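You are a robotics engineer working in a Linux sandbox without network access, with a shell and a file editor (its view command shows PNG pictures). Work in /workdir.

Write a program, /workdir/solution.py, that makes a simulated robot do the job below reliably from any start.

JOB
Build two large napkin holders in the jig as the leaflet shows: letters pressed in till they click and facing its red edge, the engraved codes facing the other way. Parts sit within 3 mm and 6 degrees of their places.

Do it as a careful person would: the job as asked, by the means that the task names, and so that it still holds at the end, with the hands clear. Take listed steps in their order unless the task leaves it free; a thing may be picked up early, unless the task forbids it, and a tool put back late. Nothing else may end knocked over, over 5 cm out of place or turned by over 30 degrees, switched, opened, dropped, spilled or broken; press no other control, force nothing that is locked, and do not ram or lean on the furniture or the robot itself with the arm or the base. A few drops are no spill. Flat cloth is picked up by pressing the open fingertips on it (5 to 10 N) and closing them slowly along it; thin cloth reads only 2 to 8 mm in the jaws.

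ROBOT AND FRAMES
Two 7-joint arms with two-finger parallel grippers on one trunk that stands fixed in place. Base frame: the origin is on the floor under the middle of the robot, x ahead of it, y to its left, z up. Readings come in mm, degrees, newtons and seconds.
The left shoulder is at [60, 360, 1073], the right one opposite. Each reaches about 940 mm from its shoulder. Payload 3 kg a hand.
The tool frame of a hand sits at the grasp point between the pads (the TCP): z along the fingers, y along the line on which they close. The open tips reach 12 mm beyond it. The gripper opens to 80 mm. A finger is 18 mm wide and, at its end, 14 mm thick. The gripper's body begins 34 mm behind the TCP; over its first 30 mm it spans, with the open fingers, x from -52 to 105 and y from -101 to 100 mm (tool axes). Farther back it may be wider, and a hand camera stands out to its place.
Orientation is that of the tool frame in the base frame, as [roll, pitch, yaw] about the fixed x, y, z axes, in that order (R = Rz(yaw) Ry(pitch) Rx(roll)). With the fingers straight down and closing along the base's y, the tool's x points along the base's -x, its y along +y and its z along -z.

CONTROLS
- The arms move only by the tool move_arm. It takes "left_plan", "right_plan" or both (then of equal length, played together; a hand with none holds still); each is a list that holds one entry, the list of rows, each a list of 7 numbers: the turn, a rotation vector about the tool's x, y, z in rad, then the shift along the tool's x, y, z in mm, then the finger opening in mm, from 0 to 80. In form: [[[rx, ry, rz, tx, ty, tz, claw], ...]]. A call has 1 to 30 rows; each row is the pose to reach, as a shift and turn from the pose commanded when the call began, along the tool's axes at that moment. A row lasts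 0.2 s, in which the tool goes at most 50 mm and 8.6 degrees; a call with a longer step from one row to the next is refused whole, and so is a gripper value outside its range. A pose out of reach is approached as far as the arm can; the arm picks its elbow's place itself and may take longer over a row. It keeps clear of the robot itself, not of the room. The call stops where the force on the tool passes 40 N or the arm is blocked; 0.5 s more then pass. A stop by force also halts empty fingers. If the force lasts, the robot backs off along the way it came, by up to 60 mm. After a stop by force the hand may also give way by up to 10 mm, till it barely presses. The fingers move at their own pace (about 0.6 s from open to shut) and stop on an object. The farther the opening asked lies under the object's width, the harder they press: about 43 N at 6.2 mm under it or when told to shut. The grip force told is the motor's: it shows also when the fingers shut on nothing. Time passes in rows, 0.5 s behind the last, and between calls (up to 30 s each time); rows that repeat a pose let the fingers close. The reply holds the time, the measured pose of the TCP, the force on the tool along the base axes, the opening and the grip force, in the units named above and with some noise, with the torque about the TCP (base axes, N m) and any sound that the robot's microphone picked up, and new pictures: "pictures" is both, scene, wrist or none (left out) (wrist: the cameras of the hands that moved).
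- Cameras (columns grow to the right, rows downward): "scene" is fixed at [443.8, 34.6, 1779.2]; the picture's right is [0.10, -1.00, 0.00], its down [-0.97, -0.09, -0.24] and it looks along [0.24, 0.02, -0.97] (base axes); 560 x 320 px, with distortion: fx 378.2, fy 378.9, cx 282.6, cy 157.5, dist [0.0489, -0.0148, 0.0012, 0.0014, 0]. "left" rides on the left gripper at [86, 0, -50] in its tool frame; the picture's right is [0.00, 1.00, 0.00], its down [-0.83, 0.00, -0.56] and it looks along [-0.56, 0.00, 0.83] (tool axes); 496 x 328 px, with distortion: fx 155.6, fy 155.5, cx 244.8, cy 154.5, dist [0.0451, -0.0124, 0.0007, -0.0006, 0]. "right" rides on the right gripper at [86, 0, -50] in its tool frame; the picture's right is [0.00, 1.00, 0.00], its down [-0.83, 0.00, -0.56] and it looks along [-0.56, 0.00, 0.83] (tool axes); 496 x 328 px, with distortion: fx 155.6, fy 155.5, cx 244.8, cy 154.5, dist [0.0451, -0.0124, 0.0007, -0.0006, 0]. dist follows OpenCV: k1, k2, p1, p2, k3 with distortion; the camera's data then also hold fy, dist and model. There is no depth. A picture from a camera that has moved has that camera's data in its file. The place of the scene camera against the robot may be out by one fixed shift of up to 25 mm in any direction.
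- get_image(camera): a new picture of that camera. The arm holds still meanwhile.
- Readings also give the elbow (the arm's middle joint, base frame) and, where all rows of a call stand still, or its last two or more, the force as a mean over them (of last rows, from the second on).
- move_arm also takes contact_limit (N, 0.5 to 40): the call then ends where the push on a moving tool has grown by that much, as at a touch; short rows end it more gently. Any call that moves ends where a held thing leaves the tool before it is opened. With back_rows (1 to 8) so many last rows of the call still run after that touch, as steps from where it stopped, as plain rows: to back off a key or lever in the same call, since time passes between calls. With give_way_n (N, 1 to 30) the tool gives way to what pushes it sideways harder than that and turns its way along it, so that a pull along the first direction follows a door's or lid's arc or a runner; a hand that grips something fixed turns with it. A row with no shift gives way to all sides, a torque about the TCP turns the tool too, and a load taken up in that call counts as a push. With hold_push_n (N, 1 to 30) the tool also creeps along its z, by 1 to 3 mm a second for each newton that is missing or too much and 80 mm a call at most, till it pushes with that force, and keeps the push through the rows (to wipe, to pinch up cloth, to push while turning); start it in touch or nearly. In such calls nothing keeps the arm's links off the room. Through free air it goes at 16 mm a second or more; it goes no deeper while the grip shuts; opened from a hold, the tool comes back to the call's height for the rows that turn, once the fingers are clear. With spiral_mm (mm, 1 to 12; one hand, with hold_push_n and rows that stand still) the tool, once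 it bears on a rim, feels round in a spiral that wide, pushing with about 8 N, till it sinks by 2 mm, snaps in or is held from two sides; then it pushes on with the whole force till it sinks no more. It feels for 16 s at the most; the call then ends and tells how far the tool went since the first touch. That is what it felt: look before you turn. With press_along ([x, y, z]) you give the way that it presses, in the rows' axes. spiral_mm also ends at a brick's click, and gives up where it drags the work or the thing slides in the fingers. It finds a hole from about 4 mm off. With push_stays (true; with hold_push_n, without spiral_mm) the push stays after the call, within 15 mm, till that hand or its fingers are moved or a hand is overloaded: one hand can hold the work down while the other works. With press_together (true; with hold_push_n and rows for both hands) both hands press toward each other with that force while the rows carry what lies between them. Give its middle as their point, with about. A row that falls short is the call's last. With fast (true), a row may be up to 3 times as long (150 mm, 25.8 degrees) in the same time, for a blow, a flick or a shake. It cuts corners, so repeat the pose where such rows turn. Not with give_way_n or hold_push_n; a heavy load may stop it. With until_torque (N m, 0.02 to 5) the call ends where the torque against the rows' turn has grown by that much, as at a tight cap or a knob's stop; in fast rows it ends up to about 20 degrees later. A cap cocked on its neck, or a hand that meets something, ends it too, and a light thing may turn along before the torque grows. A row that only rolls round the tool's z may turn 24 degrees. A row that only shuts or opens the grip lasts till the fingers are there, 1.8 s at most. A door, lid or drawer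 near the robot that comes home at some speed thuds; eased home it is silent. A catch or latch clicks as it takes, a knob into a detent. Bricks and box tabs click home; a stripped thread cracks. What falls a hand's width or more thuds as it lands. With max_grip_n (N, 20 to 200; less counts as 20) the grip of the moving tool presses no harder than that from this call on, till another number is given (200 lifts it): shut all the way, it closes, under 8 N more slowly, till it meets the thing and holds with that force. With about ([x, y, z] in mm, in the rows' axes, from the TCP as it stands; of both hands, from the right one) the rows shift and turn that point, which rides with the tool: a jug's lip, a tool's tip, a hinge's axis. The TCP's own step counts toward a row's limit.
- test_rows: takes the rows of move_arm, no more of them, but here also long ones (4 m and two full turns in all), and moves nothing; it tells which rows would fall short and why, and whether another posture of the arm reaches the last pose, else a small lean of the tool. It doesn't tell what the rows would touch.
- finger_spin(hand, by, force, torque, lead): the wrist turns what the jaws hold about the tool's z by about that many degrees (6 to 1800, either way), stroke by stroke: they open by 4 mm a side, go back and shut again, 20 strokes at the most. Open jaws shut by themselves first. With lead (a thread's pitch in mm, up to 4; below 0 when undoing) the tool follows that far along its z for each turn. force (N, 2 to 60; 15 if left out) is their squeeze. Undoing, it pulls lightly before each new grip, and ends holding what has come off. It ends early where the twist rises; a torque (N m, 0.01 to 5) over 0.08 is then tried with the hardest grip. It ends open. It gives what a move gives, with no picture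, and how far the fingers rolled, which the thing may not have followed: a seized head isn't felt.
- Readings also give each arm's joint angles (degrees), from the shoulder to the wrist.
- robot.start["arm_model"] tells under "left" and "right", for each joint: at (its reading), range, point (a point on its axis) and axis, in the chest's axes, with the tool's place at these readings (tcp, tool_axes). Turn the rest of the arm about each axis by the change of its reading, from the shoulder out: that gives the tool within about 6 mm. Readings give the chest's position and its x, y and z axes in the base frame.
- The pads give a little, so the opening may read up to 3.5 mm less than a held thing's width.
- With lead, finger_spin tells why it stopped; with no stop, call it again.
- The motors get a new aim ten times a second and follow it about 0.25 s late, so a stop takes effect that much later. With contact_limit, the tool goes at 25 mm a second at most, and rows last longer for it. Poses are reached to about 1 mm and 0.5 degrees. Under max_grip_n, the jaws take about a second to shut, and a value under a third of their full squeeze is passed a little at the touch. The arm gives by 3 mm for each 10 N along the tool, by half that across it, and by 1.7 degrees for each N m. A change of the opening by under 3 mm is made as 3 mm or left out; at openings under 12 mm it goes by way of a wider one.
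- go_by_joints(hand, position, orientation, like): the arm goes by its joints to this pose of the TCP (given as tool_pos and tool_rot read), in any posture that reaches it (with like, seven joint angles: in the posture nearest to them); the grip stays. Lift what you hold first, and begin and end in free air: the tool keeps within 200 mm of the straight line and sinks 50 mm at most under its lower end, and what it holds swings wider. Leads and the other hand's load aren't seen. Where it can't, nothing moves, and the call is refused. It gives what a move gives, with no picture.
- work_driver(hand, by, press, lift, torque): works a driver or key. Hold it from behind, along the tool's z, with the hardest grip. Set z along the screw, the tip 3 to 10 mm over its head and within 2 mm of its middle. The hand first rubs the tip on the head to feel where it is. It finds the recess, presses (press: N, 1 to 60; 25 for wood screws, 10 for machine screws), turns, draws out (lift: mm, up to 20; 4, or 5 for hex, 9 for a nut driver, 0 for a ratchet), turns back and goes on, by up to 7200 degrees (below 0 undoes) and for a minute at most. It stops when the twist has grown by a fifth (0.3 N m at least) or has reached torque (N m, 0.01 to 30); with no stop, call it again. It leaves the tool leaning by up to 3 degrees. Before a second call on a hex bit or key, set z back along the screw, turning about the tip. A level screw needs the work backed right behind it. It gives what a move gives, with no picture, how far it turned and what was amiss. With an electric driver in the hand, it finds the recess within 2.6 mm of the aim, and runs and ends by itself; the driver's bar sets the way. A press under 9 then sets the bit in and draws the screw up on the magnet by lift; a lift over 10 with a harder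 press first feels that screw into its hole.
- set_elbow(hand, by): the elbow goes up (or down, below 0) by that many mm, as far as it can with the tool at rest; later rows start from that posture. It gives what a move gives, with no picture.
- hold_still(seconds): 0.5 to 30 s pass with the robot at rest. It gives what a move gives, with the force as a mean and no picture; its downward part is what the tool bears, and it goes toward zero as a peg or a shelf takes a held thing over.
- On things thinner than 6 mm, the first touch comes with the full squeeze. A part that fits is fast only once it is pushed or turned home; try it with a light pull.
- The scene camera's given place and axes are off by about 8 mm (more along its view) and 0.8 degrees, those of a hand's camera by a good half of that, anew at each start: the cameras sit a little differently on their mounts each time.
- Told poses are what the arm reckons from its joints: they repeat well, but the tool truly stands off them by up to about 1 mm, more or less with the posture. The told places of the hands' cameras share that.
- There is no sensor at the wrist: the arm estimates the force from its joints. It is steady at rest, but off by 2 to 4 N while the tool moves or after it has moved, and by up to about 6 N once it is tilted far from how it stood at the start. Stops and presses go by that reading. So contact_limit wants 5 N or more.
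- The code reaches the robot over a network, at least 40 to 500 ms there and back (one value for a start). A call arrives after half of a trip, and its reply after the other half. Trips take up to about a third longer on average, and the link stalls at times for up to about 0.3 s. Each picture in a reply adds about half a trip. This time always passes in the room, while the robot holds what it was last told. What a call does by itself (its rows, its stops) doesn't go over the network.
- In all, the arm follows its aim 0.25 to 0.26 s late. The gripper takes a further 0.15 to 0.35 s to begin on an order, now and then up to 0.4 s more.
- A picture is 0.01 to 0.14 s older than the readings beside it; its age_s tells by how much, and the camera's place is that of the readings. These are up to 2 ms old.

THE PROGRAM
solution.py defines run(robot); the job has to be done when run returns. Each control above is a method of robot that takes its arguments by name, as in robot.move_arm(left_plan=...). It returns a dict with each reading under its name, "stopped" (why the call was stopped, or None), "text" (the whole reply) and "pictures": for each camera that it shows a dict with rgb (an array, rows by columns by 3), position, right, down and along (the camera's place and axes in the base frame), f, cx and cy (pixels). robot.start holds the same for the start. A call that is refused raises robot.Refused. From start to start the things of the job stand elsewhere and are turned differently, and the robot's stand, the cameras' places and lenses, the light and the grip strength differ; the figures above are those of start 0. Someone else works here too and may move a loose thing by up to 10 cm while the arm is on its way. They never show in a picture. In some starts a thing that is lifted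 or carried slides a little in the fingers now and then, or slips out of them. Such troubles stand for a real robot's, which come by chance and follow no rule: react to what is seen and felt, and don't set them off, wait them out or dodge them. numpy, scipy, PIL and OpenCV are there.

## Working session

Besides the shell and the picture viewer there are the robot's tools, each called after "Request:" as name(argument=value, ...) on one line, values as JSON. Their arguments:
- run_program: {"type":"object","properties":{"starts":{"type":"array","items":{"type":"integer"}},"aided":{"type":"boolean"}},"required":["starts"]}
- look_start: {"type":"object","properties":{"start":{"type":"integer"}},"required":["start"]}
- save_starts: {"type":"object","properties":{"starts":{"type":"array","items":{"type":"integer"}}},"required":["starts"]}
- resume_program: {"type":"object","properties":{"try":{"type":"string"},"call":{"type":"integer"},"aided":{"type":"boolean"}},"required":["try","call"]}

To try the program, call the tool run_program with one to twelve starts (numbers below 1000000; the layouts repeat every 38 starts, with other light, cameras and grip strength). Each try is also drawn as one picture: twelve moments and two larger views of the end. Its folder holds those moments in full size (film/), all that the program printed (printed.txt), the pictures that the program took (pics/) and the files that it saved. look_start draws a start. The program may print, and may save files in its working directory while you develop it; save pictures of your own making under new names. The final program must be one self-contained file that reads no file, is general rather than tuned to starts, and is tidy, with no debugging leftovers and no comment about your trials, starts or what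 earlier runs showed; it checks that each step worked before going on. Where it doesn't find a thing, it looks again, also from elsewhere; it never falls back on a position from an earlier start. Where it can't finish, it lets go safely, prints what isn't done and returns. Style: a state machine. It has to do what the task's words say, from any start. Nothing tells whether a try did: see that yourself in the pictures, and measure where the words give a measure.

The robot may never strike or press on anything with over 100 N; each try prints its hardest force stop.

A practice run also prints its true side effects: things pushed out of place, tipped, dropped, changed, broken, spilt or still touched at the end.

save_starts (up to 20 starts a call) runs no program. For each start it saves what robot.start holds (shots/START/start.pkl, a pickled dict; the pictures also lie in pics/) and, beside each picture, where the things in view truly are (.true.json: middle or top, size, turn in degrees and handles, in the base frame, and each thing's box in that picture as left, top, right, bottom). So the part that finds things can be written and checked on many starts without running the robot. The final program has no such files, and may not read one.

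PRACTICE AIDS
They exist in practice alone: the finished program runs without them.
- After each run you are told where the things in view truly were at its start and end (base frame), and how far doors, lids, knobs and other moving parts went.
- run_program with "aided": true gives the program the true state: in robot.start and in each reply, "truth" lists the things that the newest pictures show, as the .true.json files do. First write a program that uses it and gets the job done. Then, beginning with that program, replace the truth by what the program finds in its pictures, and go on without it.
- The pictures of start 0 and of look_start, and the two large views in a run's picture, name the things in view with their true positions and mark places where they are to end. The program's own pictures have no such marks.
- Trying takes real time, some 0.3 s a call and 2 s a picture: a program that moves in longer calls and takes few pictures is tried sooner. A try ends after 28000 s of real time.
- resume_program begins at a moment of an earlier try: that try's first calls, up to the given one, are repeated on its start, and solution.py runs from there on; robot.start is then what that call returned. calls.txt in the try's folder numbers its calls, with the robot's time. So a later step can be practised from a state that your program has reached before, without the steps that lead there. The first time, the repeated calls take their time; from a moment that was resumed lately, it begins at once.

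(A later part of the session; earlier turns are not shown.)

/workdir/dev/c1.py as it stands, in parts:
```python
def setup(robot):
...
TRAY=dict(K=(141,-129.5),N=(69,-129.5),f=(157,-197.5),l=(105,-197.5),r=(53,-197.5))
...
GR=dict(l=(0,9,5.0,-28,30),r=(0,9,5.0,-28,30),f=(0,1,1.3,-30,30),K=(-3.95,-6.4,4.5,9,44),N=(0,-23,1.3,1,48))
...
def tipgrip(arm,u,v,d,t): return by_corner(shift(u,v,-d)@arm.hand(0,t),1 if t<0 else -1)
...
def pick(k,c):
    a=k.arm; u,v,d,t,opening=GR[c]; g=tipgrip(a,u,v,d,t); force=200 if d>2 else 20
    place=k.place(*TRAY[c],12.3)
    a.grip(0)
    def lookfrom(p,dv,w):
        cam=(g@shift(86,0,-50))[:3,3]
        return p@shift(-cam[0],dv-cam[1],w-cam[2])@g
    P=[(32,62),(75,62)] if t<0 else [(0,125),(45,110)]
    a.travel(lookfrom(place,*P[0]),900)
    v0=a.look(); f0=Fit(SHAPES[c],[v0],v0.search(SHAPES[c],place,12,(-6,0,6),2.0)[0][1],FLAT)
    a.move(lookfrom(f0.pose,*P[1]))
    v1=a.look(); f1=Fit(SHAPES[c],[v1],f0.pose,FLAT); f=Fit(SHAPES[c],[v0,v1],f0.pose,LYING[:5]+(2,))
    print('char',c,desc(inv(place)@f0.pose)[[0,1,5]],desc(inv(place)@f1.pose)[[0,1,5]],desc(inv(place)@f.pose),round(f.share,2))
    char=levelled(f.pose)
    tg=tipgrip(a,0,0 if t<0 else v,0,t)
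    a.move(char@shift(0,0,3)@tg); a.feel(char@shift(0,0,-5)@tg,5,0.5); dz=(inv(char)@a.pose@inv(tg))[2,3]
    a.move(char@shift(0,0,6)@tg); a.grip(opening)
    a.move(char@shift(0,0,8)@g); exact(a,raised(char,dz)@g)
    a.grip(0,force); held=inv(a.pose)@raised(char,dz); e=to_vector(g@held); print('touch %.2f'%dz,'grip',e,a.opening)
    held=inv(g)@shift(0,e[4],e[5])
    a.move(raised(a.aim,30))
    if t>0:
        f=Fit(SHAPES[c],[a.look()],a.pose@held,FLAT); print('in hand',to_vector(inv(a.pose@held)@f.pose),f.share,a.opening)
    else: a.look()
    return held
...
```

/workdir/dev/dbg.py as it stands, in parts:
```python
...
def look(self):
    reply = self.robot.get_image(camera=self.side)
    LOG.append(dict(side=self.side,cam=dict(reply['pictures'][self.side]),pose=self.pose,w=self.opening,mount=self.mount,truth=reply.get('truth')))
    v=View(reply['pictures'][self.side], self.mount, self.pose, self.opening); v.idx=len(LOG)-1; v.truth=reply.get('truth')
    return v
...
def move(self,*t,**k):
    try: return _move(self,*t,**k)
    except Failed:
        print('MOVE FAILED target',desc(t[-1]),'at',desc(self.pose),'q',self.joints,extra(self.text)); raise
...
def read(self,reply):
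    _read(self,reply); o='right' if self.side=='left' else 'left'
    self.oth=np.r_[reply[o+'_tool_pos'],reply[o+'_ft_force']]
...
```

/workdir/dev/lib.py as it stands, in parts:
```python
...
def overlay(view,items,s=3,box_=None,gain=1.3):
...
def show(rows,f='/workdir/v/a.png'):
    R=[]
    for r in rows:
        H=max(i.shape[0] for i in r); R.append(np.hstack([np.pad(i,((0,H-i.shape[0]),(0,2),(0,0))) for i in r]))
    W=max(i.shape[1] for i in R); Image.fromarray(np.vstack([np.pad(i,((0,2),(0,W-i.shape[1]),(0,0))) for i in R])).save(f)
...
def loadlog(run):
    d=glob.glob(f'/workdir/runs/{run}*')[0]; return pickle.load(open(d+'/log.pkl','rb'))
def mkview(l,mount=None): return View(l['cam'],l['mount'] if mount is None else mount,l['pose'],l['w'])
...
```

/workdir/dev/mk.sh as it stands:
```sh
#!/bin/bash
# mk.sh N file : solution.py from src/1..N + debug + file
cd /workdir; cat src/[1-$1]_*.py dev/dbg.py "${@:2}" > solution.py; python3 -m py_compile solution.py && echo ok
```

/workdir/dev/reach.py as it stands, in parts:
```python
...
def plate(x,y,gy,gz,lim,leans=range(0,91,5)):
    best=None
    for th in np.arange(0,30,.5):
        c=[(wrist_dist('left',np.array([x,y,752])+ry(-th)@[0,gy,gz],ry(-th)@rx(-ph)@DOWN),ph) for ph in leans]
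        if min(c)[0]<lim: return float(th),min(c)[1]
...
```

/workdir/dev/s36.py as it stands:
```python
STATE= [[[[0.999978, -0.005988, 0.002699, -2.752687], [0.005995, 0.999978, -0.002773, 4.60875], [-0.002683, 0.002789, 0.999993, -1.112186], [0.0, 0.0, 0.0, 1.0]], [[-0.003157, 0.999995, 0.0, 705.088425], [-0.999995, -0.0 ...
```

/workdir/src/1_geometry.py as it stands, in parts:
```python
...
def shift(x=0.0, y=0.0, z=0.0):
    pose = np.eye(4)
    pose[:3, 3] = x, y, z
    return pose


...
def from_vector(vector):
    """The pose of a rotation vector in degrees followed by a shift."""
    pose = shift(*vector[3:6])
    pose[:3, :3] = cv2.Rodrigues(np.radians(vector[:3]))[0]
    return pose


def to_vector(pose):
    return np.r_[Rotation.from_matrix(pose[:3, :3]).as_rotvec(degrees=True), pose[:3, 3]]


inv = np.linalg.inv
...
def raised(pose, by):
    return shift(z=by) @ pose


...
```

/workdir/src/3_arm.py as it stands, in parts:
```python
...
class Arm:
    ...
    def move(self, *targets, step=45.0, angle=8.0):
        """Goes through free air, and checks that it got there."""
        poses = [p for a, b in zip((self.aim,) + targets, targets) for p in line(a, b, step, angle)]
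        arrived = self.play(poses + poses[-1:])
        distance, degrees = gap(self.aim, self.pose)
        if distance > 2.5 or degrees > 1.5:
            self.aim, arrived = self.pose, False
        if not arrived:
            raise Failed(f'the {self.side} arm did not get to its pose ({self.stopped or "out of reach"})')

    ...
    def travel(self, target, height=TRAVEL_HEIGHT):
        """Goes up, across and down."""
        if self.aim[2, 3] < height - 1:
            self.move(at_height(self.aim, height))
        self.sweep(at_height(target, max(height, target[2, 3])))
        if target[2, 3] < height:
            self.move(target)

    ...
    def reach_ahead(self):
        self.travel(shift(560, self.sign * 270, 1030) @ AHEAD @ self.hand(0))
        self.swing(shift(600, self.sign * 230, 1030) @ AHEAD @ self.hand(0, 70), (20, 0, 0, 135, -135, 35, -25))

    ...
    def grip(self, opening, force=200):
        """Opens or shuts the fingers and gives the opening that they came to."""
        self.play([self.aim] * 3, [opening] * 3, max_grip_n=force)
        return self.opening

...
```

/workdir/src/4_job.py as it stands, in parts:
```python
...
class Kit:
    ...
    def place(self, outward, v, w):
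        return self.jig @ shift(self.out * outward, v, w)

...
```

```bash
cd /workdir; cut -c1-230 runs/030*/printed.txt | grep -v '^fork' | head -40
```

```text
standby r aim [ 679.46 -142.75  949.95] err [-0.76  1.05 -0.15] rot [ 0.13 -0.21  0.25] F [-2.5  1.8  2.9] w 16.2 q [5, 21, 12, 116, 64, 31, 75] 
char l [-0.11  0.57 -0.13] [-0.48  0.5  -0.1 ] [-0.17  0.48 -0.16  0.27 -0.04  0.2 ] 0.88
touch 0.31 grip [ 0.1  -0.18 -0.28 -0.35  0.71 -0.42] 17.6
plate 3 [-0.13 -0.15  0.07  1.39  1.41  0.89] 8 0.44 [([682.0, 49.0, 805.0], -90.0, 90)]
plate 4 [-0.2  -0.09  0.07  1.15  1.33  0.53] 9 0.56 [([682.0, 49.0, 805.0], -90.0, 90)]
back -2.5
plate 5 [-0.35 -0.08  0.03  1.14  1.23  0.53] 9 0.6 [([682.0, 49.0, 805.0], -90.0, 90)]
   10.0:10.9/-0/0 9.0:9.6/0/0 8.0:8.5/0/0 7.0:7.0/1/0 6.0:7.0/1/0 5.0:6.1/2/0 4.0:5.3/3/1 3.0:5.2/4/1 2.0:4.9/8/2 | now 6 [ 1.2 -0.3  6.1 -0.7  0.1  0.2] 17.6 
   0.5:4.7/11/1 -1.0:4.3/14/2 -2.5:4.2/16/2 -4.0:3.1/17/3 | now 7 [ 1.1 -0.7  4.4 -0.2 -0.2  0.4] 17.6 heard: snap
l True [('eight', [680.0, 73.0, 785.0], -90.0, 90)]
char r [ 0.19  0.88 -0.04] [0.17 1.38 0.04] [ 0.21  0.38 -1.02  0.06 -0.01  0.1 ] 0.91
touch 0.86 grip [ 0.2  -0.    0.22 -0.24  0.75  0.07] 17.8
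plate 12 [-1.78  0.15 -0.52  0.43 -1.5   0.57] 0 0.48 [([683.0, 50.0, 805.0], -90.0, 90)]
plate 13 [ 0.25 -0.35  0.06  0.48  1.27 -0.19] 7 0.59 [([683.0, 50.0, 806.0], -90.0, 90)]
plate 14 [ 0.1  -0.37  0.07  0.44  1.3  -0.09] 7 0.52 [([683.0, 50.0, 806.0], -90.0, 90)]
   10.0:10.1/1/0 9.0:9.5/0/0 8.0:8.0/2/1 7.0:8.0/2/1 6.0:6.6/3/2 5.0:6.1/4/2 4.0:6.0/6/3 3.0:5.8/8/3 | now 15 [ 0.8 -0.6  6.6 -0.6 -0.3 -0. ] 17.8 
   1.5:5.6/11/1 0.0:5.5/14/2 -1.5:5.4/16/2 -3.0:5.1/19/3 -4.5:3.8/20/3 | now 16 [ 1.8 -0.4  3.9  1.8 -0.9  0.5] 17.8 heard: snap
r True [('eight', [680.0, 73.0, 785.0], -90.0, 90), ('eight', [680.0, 28.0, 785.0], -90.0, 90)]
char K [0.6  0.72 0.1 ] [ 0.35  0.64 -0.  ] [ 0.49  0.71  0.24 -0.13 -0.03  0.06] 0.97
touch -0.13 grip [ 0.   -0.   -0.12 -0.12  0.05  0.2 ] 25.2
in hand [ 0.01 -0.   -0.64 -1.31  0.31 -0.  ] 0.896 25.2
plate 21 [-0.11 -0.37  0.52  1.2   0.91 -0.55] 3 0.72 [([683.0, 50.0, 805.0], -90.0, 90)]
plate 22 [-0.02 -0.47  0.27  1.32  0.97 -0.27] 2 0.48 [([683.0, 50.0, 806.0], -90.0, 90)]
plate 23 [ 0.4  -0.59  0.27  0.95  1.11 -0.07] 3 0.5 [([683.0, 50.0, 806.0], -90.0, 90)]
   10.0:10.3/1/0 9.0:9.2/2/0 8.0:8.7/3/1 7.0:8.2/4/2 6.0:6.7/3/3 5.0:5.9/3/3 4.0:5.5/4/3 3.0:5.1/7/4 | now 24 [ 0.6 -0.6  7.3  1.5  0.4  0.2] 25.2 
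   1.5:4.6/9/1 0.0:3.9/11/3 -1.5:3.5/14/4 -3.0:2.9/16/6 -4.5:2.0/18/7 -6.0:0.8/19/7 | now 25 [ 0.5 -0.9  5.9  3.8  0.5  0.1] 25.4 heard: snap
K True [('ter k', [680.0, 71.0, 830.0], -91.0, 90), ('eight', [680.0, 73.0, 785.0], -91.0, 90), ('eight', [679.0, 28.0, 785.0], -91.0, 90)]
char N [0.08 1.02 0.02] [0.16 0.84 0.06] [ 0.1   1.02  0.64  0.19 -0.07  0.06] 0.95
touch -0.77 grip [ 0.1  -0.    0.18 -0.45  0.53  0.18] 37.6
in hand [ 0.   -0.    0.02 -1.13 -0.09  0.02] 0.8388888888888889 37.6
plate 30 [ 2.08 -0.99  0.51  1.2   1.1  -1.74] 1 0.63 [([683.0, 50.0, 805.0], -91.0, 90)]
plate 31 [ 0.04 -1.24  0.52  0.82  1.13 -0.54] 0 0.62 [([683.0, 50.0, 805.0], -91.0, 90)]
plate 32 [ 0.49 -1.25  0.38  0.7   1.45  0.08] 0 0.62 [([683.0, 50.0, 806.0], -91.0, 90)]
   10.0:9.5/1/0 9.0:8.5/1/1 8.0:7.4/2/1 7.0:6.7/4/2 6.0:6.5/6/2 5.0:5.6/6/2 | now 33 [ 1.  -0.7  6.5 -0.3 -0.2  0.1] 37.6 
0.0 [('ter k', [680.0, 71.0, 830.0], -91.0, 90), ('ter n', [676.0, 31.0, 830.0], -89.0, 90), ('eight', [680.0, 74.0, 785.0], -91.0, 90), ('eight', [679.0, 29.0, 785.0], -91.0, 90)]
   6.0:6.4/1/0 4.5:5.7/4/2 3.0:4.8/5/3 1.5:4.4/7/4 0.0:4.0/9/5 -1.5:3.2/11/7 -3.0:2.4/14/9 -4.5:2.0/16/10 -6.0:1.2/17/12 -7.5:0.5/20/13 -9.0:-0.6/21/13 | now 35 [ 3.3  3.8 -0.1  1.3 -0.   0. ] 0.0 heard: snap
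N True [('ter k', [680.0, 71.0, 830.0], -91.0, 90), ('ter n', [679.0, 31.0, 830.0], -91.0, 90), ('eight', [680.0, 73.0, 785.0], -91.0, 90), ('eight', [679.0, 28.0, 785.0], -91.0, 90)]
char f [-0.46  0.51 -0.49] [-0.42  0.21 -0.48] [-0.45  0.53  0.13  0.42  0.09 -0.59] 0.9
touch -0.15 grip [-0.2   0.17 -0.17  0.12 -0.53 -1.1 ] 0.0
plate 40 [-0.16 -0.94  0.05  0.18  1.39  0.03] 2 0.61 [([683.0, 50.0, 805.0], -91.0, 90)]
```

```bash
cd /workdir; grep -n go_by runs/030*/calls.txt | cut -c1-100; tail -2 runs/030*/calls.txt | cut -c1-100
cat > dev/e10.py <<'EOF'
def main(robot):
    k=setup(robot)[0]; a=k.arm
    for spec in ((0,-2.2,1.3,-32,30),(0,-2.2,1.7,-32,30),(0,-1.5,1.5,-32,30),(0,-2.2,1.0,-32,30),(0,13,1.3,-20,30),(0,-2.2,2.1,-32,30)):
        GR['f']=spec; print(spec)
        pick(k,'f'); w=a.opening
        v=a.look(); print('   lifted',w,[(t['centre'],t['yaw'],t['tilt']) for t in v.truth if 'five' in t['name']][:1])
        a.move(raised(a.aim,-29.5),step=10); a.grip(30); a.move(raised(a.aim,40))
EOF
sed -i "s/a.travel(lookfrom(place,\*P\[0\]),900)/a.travel(lookfrom(place,*P[0]),900 if a.aim[2,3]>880 else 0)/" dev/c1.py; dev/mk.sh 4 dev/s36.py dev/c1.py dev/e10.py
```

```text
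267:267 436.0 s go_by_joints
308:308 492.6 s go_by_joints
330:330 528.9 s go_by_joints
367:367 581.3 s go_by_joints
385:385 611.9 s go_by_joints
426:426 668.5 s go_by_joints
448:448 705.8 s go_by_joints
494:494 768.9 s go_by_joints
512:512 799.5 s go_by_joints
567:567 876.2 s go_by_joints
566 871.8 s move_arm
567 876.2 s go_by_joints
ok
```

Request:
resume_program(try="030_start36", call=494, aided=true)

```text
start 36: the program crashed; ended at 860 s after 65 calls; force stops 0; side effects: none; picture: runs/031_start36/film.png
truly, at the start (base frame, mm): large slotted foot middle [505.0, 270.0, 758.0], turned -90.0 degrees; large engraved plate middle [595.0, 270.0, 804.0], turned -90.0 degrees; large drilled plate middle [728.0, 270.0, 797.0], turned -90.0 degrees; large slotted foot middle [505.0, -360.0, 758.0], turned -90.0 degrees; large engraved plate middle [595.0, -360.0, 804.0], turned -90.0 degrees; large drilled plate middle [728.0, -360.0, 797.0], turned -90.0 degrees; large letter k middle [576.0, 96.0, 755.0], turned -90.0 degrees; large letter n middle [576.0, 24.0, 755.0], turned -90.0 degrees; large digit eight middle [508.0, 60.0, 755.0], turned -90.0 degrees; large digit five middle [508.0, 112.0, 755.0], turned -90.0 degrees; large digit eight middle [508.0, 8.0, 755.0], turned -90.0 degrees; large letter k middle [576.0, -186.0, 755.0], turned -90.0 degrees; large letter n middle [576.0, -114.0, 755.0], turned -90.0 degrees; large digit eight middle [508.0, -98.0, 755.0], turned -90.0 degrees; large digit five middle [508.0, -202.0, 755.0], turned -90.0 degrees; large digit eight middle [508.0, -150.0, 755.0], turned -90.0 degrees
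truly, at the end (base frame, mm): large slotted foot middle [705.0, 50.0, 753.0], turned -90.0 degrees; large engraved plate middle [595.0, 270.0, 804.0], turned -90.0 degrees; large drilled plate middle [682.0, -140.0, 805.0], turned -90.0 degrees; large slotted foot middle [704.0, -141.0, 753.0], turned -90.0 degrees; large engraved plate middle [595.0, -360.0, 804.0], turned -90.0 degrees; large drilled plate middle [683.0, 50.0, 805.0], turned -91.0 degrees; large letter k middle [680.0, 71.0, 830.0], turned -91.0 degrees; large letter n middle [679.0, 31.0, 830.0], turned -91.0 degrees; large digit five middle [511.0, 111.0, 755.0], turned -96.0 degrees; large letter k middle [576.0, -186.0, 755.0], turned -90.0 degrees; large letter n middle [576.0, -114.0, 755.0], turned -90.0 degrees; large digit eight middle [508.0, -98.0, 755.0], turned -90.0 degrees; large digit five middle [508.0, -202.0, 755.0], turned -90.0 degrees; large digit eight middle [508.0, -150.0, 755.0], turned -90.0 degrees; napkin holder leaflet middle [949.0, -12.0, 873.0], turned -97.0 degrees
(0, -2.2, 1.3, -32, 30)
char f [-0.07  0.57 -1.14] [-0.59  0.58 -0.48] [-0.28  0.46 -0.14  0.2  -0.13  1.05] 0.81
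touch -0.04 grip [ 0.1   0.34  0.06 -0.2  -0.2  -0.2 ] 18.0
   lifted 18.0 [([508.0, 113.0, 786.0], -93.0, 14)]
(0, -2.2, 1.7, -32, 30)
char f [-0.65  1.45 -2.26] [-0.97  1.5  -3.01] [-0.71  1.42 -0.06  0.17 -0.1  -1.9 ] 0.8
touch -0.02 grip [ 0.    0.34 -0.09 -0.29 -0.38 -0.7 ] 18.0
   lifted 18.0 [([509.0, 113.0, 786.0], -96.0, 13)]
(0, -1.5, 1.5, -32, 30)
char f [-0.66  2.04 -4.62] [-0.7   2.11 -5.26] [-0.64  1.88 -0.25  0.16  0.02 -4.85] 0.84
touch 0.17 grip [ 0.1   0.08  0.12  1.14 -1.37 -1.4 ] 0.0
   lifted 0.0 [([511.0, 111.0, 755.0], -96.0, 0)]
MOVE FAILED target [508.81 113.98 814.44 180.    32.    -5.03] at [508.9 116.1 816.  179.8  32.   -5.2] q [  11.6   33.7   14.2  110.3    3.2   67.  -161.6] 
Traceback (most recent call last):
  File "solution.py", line 760, in run
    try: main(robot)
         ~~~~^^^^^^^
  File "solution.py", line 882, in main
    a.move(raised(a.aim,-29.5),step=10); a.grip(30); a.move(raised(a.aim,40))
                                                     ~~~~~~^^^^^^^^^^^^^^^^^^
  File "solution.py", line 750, in move
    try: return _move(self,*t,**k)
                ~~~~~^^^^^^^^^^^^^
  File "solution.py", line 495, in move
    raise Failed(f'the {self.side} arm did not get to its pose ({self.stopped or "out of reach"})')
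<run_path>.Failed: the left arm did not get to its pose (out of reach)
```

```bash
cd /workdir; sed -i 's/if distance > 2.5 or degrees > 1.5:/if distance > 4 or degrees > 2:/' src/3_arm.py
cat > dev/e10.py <<'EOF'
def main(robot):
    k=setup(robot)[0]; a=k.arm
    for c,spec in (('f',(0,12.8,1.3,-20,30)),('f',(0,12.8,1.0,-20,30)),('f',(0,12.3,1.3,-26,30)),('f',(0,12.8,0.7,-20,30)),('r',(0,6.2,1.3,-30,30)),('r',(0,6.2,1.0,-30,30)),('r',(0,7,1.3,-30,30)),('r',(0,5.2,1.3,-30,30))):
        GR[c]=spec; print(c,spec)
        pick(k,c); w=a.opening
        v=a.look(); print('   lifted',w,[(t['centre'],t['yaw'],t['tilt']) for t in v.truth if 'digit' in t['name'] and t['centre'][2]>760][:1])
        a.move(raised(a.aim,-29.5),step=10); a.grip(30); a.move(raised(a.aim,40))
EOF
dev/mk.sh 4 dev/s36.py dev/c1.py dev/e10.py
```

```text
ok
```

Request:
resume_program(try="018_start36", call=241, aided=true)

```text
start 36: the program crashed; ended at 530 s after 102 calls; force stops 0; side effects: none; picture: runs/032_start36/film.png
truly, at the start (base frame, mm): large slotted foot middle [505.0, 270.0, 758.0], turned -90.0 degrees; large engraved plate middle [595.0, 270.0, 804.0], turned -90.0 degrees; large drilled plate middle [728.0, 270.0, 797.0], turned -90.0 degrees; large slotted foot middle [505.0, -360.0, 758.0], turned -90.0 degrees; large engraved plate middle [595.0, -360.0, 804.0], turned -90.0 degrees; large drilled plate middle [728.0, -360.0, 797.0], turned -90.0 degrees; large letter k middle [576.0, 96.0, 755.0], turned -90.0 degrees; large letter n middle [576.0, 24.0, 755.0], turned -90.0 degrees; large digit eight middle [508.0, 60.0, 755.0], turned -90.0 degrees; large digit five middle [508.0, 112.0, 755.0], turned -90.0 degrees; large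 digit eight middle [508.0, 8.0, 755.0], turned -90.0 degrees; large letter k middle [576.0, -186.0, 755.0], turned -90.0 degrees; large letter n middle [576.0, -114.0, 755.0], turned -90.0 degrees; large digit eight middle [508.0, -98.0, 755.0], turned -90.0 degrees; large digit five middle [508.0, -202.0, 755.0], turned -90.0 degrees; large digit eight middle [508.0, -150.0, 755.0], turned -90.0 degrees
truly, at the end (base frame, mm): large slotted foot middle [704.0, 49.0, 753.0], turned -90.0 degrees; large engraved plate middle [595.0, 270.0, 804.0], turned -90.0 degrees; large drilled plate middle [682.0, -140.0, 805.0], turned -90.0 degrees; large slotted foot middle [704.0, -141.0, 753.0], turned -90.0 degrees; large engraved plate middle [595.0, -360.0, 804.0], turned -90.0 degrees; large drilled plate middle [682.0, 49.0, 805.0], turned -90.0 degrees; large letter k middle [576.0, 96.0, 755.0], turned -90.0 degrees; large letter n middle [576.0, 24.0, 755.0], turned -90.0 degrees; large digit eight middle [508.0, 60.0, 755.0], turned -90.0 degrees; large digit five middle [508.0, 113.0, 755.0], turned -90.0 degrees; large digit eight middle [510.0, 11.0, 755.0], turned -80.0 degrees; large letter k middle [576.0, -186.0, 755.0], turned -90.0 degrees; large letter n middle [576.0, -114.0, 755.0], turned -90.0 degrees; large digit eight middle [508.0, -98.0, 755.0], turned -90.0 degrees; large digit five middle [508.0, -202.0, 755.0], turned -90.0 degrees; large digit eight middle [508.0, -150.0, 755.0], turned -90.0 degrees
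f (0, 12.8, 1.3, -20, 30)
char f [ 0.2   0.47 -0.2 ] [-0.44  0.21 -0.83] [ 0.16  0.54  0.21  0.3   0.04 -0.19] 0.79
touch -0.11 grip [ 0.2   0.19 -0.24 -0.15 -0.48 -0.05] 17.6
   lifted 17.6 [([508.0, 112.0, 785.0], -90.0, 1)]
f (0, 12.8, 1.0, -20, 30)
char f [-0.08 -0.11  0.27] [-0.23 -0.26  0.25] [-0.1  -0.09  0.06  0.22  0.05  0.28] 0.86
touch -0.06 grip [ 0.2   0.09 -0.24 -0.06 -0.61  0.15] 17.6
   lifted 17.6 [([507.0, 112.0, 785.0], -89.0, 1)]
f (0, 12.3, 1.3, -26, 30)
char f [-0.41 -0.18  0.69] [-0.67 -0.32  0.06] [-0.43 -0.26 -0.12  0.26  0.03  0.91] 0.81
touch 0.15 grip [ 0.1   0.09 -0.22 -0.1  -0.18 -0.32] 17.6
   lifted 17.6 [([507.0, 113.0, 785.0], -90.0, 3)]
f (0, 12.8, 0.7, -20, 30)
char f [-0.55 -0.07  0.03] [-0.89  0.1  -0.12] [-0.58 -0.17 -0.27  0.05 -0.01  0.11] 0.83
touch 0.38 grip [ 0.1   0.09 -0.21 -0.41 -0.11 -0.82] 0.0
   lifted 0.0 []
r (0, 6.2, 1.3, -30, 30)
char r [-0.35  1.    0.04] [-0.68  0.93  0.01] [-0.42  0.86 -0.25  0.31 -0.07  0.6 ] 0.87
touch 0.13 grip [-0.    0.17 -0.18 -0.39 -0.07  0.1 ] 17.8
MOVE FAILED target [512.68   9.86 803.82 180.    30.     0.42] at [513.5  10.  804.4 179.9  30.2   0.5] q [  47.5   41.8  -16.9   98.3   28.7   71.  -164. ] stopped in row 2 (left hand): the held thing left the tool; the commanded pose is now the measured one
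Traceback (most recent call last):
  File "solution.py", line 760, in run
    try: main(robot)
         ~~~~^^^^^^^
  File "solution.py", line 880, in main
    pick(k,c); w=a.opening
    ~~~~^^^^^
  File "solution.py", line 823, in pick
    a.move(raised(a.aim,30))
    ~~~~~~^^^^^^^^^^^^^^^^^^
  File "solution.py", line 750, in move
    try: return _move(self,*t,**k)
                ~~~~~^^^^^^^^^^^^^
  File "solution.py", line 495, in move
    raise Failed(f'the {self.side} arm did not get to its pose ({self.stopped or "out of reach"})')
<run_path>.Failed: the left arm did not get to its pose (stopped in row 2 (left hand): the held thing left the tool; the commanded pose is now the measured one)
```

```bash
cd /workdir; cat > dev/e10.py <<'EOF'
def main(robot):
    k=setup(robot)[0]; a=k.arm; rng=np.random.default_rng(0)
    def pat(n,amp,rot,w=(2.1,2.1,np.pi),p=1):
        return [from_vector((1-j/n)**p*np.r_[rot*np.array([np.sin(1.7*j),np.cos(1.7*j),np.cos(2.5*j)]),amp*np.array([np.cos(w[0]*j),np.sin(w[1]*j),np.cos(w[2]*j)])]) for j in range(n)]
    P=dict(cur=pat(12,2,0),a3n24=pat(24,3,0),a2n26=pat(26,2,0),r=pat(26,2,0.4),slow=pat(26,2.5,0,(1.57,1.57,2.4)),slowr=pat(26,2.5,0.4,(1.57,1.57,2.4)),sq=pat(26,3,0.3,(2.1,2.1,np.pi),2))
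    for pose in (k.place(*TRAY['f'],40)@tipgrip(a,0,12,1,-20),k.plate@shift(0,-10,45)@tipgrip(a,0,0,0,-20)):
        if pose[2,2]>-0.5: a.reach_ahead()
        a.travel(pose,900)
        for name,W in P.items():
            E=[]
            for i in range(8):
                rows=[pose@shift(*rng.uniform(-6,6,3))]*2+[pose@x for x in W]+[pose]*2
                a.read(robot.move_arm(left_plan=a.rows(rows,[80]*len(rows)))); a.aim=pose
                E.append(np.r_[a.pose[:3,3]-pose[:3,3],to_vector(a.pose@inv(pose))[:3]])
            print(name,np.mean(E,0),np.std(E,0))
EOF
dev/mk.sh 4 dev/s36.py dev/c1.py dev/e10.py
```

```text
ok
```

Request:
resume_program(try="018_start36", call=241, aided=true)

```text
start 36: the program ran to its end; ended at 1096 s after 119 calls; force stops 3, the hardest at 40 N; side effects: none; picture: runs/033_start36/film.png
truly, at the start (base frame, mm): large slotted foot middle [505.0, 270.0, 758.0], turned -90.0 degrees; large engraved plate middle [595.0, 270.0, 804.0], turned -90.0 degrees; large drilled plate middle [728.0, 270.0, 797.0], turned -90.0 degrees; large slotted foot middle [505.0, -360.0, 758.0], turned -90.0 degrees; large engraved plate middle [595.0, -360.0, 804.0], turned -90.0 degrees; large drilled plate middle [728.0, -360.0, 797.0], turned -90.0 degrees; large letter k middle [576.0, 96.0, 755.0], turned -90.0 degrees; large letter n middle [576.0, 24.0, 755.0], turned -90.0 degrees; large digit eight middle [508.0, 60.0, 755.0], turned -90.0 degrees; large digit five middle [508.0, 112.0, 755.0], turned -90.0 degrees; large digit eight middle [508.0, 8.0, 755.0], turned -90.0 degrees; large letter k middle [576.0, -186.0, 755.0], turned -90.0 degrees; large letter n middle [576.0, -114.0, 755.0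], turned -90.0 degrees; large digit eight middle [508.0, -98.0, 755.0], turned -90.0 degrees; large digit five middle [508.0, -202.0, 755.0], turned -90.0 degrees; large digit eight middle [508.0, -150.0, 755.0], turned -90.0 degrees
truly, at the end (base frame, mm): large slotted foot middle [704.0, 49.0, 753.0], turned -90.0 degrees; large engraved plate middle [595.0, 270.0, 804.0], turned -90.0 degrees; large drilled plate middle [682.0, -140.0, 805.0], turned -90.0 degrees; large slotted foot middle [704.0, -141.0, 753.0], turned -90.0 degrees; large engraved plate middle [595.0, -360.0, 804.0], turned -90.0 degrees; large drilled plate middle [682.0, 49.0, 805.0], turned -90.0 degrees; large letter k middle [576.0, 96.0, 755.0], turned -90.0 degrees; large letter n middle [595.0, 37.0, 755.0], turned -90.0 degrees; large digit eight middle [508.0, 60.0, 755.0], turned -90.0 degrees; large digit five middle [508.0, 112.0, 755.0], turned -90.0 degrees; large digit eight middle [508.0, 8.0, 755.0], turned -90.0 degrees; large letter k middle [576.0, -186.0, 755.0], turned -90.0 degrees; large letter n middle [576.0, -114.0, 755.0], turned -90.0 degrees; large digit eight middle [508.0, -98.0, 755.0], turned -90.0 degrees; large digit five middle [508.0, -202.0, 755.0], turned -90.0 degrees; large digit eight middle [508.0, -150.0, 755.0], turned -90.0 degrees
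cur [ 0.43 -0.05 -0.01 -0.19  0.2  -0.05] [0.17 0.27 0.25 0.   0.   0.  ]
a3n24 [ 0.46  0.03  0.03 -0.19  0.2  -0.04] [0.21 0.13 0.23 0.   0.   0.03]
a2n26 [ 0.47  0.06  0.08 -0.19  0.2  -0.05] [0.18 0.19 0.18 0.   0.   0.  ]
r [ 0.46  0.06  0.06 -0.08  0.18  0.19] [0.2  0.16 0.15 0.11 0.08 0.06]
slow [0.48 0.03 0.13 0.   0.2  0.08] [0.22 0.22 0.11 0.   0.   0.  ]
slowr [ 0.56 -0.01  0.09 -0.12  0.14  0.17] [0.16 0.16 0.19 0.12 0.07 0.04]
sq [ 0.52  0.    0.06 -0.12  0.25  0.12] [0.15 0.21 0.1  0.04 0.09 0.01]
cur [ 0.06  0.11 -0.28 -0.14 -0.1   0.  ] [0.27 0.25 0.24 0.01 0.   0.03]
a3n24 [-0.05 -1.   -0.54 -0.16 -0.01 -0.07] [0.3  1.17 0.56 0.02 0.13 0.06]
a2n26 [ 0.67 -3.18 -1.17 -0.14 -0.1   0.01] [0.15 0.26 0.19 0.   0.   0.  ]
r [ 0.46 -3.02 -1.18 -0.27 -0.03 -0.05] [0.15 0.14 0.18 0.04 0.07 0.08]
slow [ 0.9  -3.   -1.15 -0.24 -0.   -0.17] [0.19 0.26 0.17 0.   0.   0.  ]
slowr [ 1.03 -3.   -1.27 -0.18 -0.05  0.02] [0.2  0.21 0.27 0.08 0.12 0.12]
sq [ 0.65 -3.03 -1.18 -0.22  0.02  0.05] [0.22 0.09 0.17 0.05 0.04 0.11]
```

```bash
cd /workdir; python3 - <<'EOF'
exec(open('dev/lib.py').read())
L=loadlog('030')
ims=[overlay(mkview(L[i]),[],2,gain=1.6)[40:560,190:790] for i in (5,14,30,32,40,42)]
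show([ims[:3],ims[3:6]])
EOF
```

```text
(no output)
```

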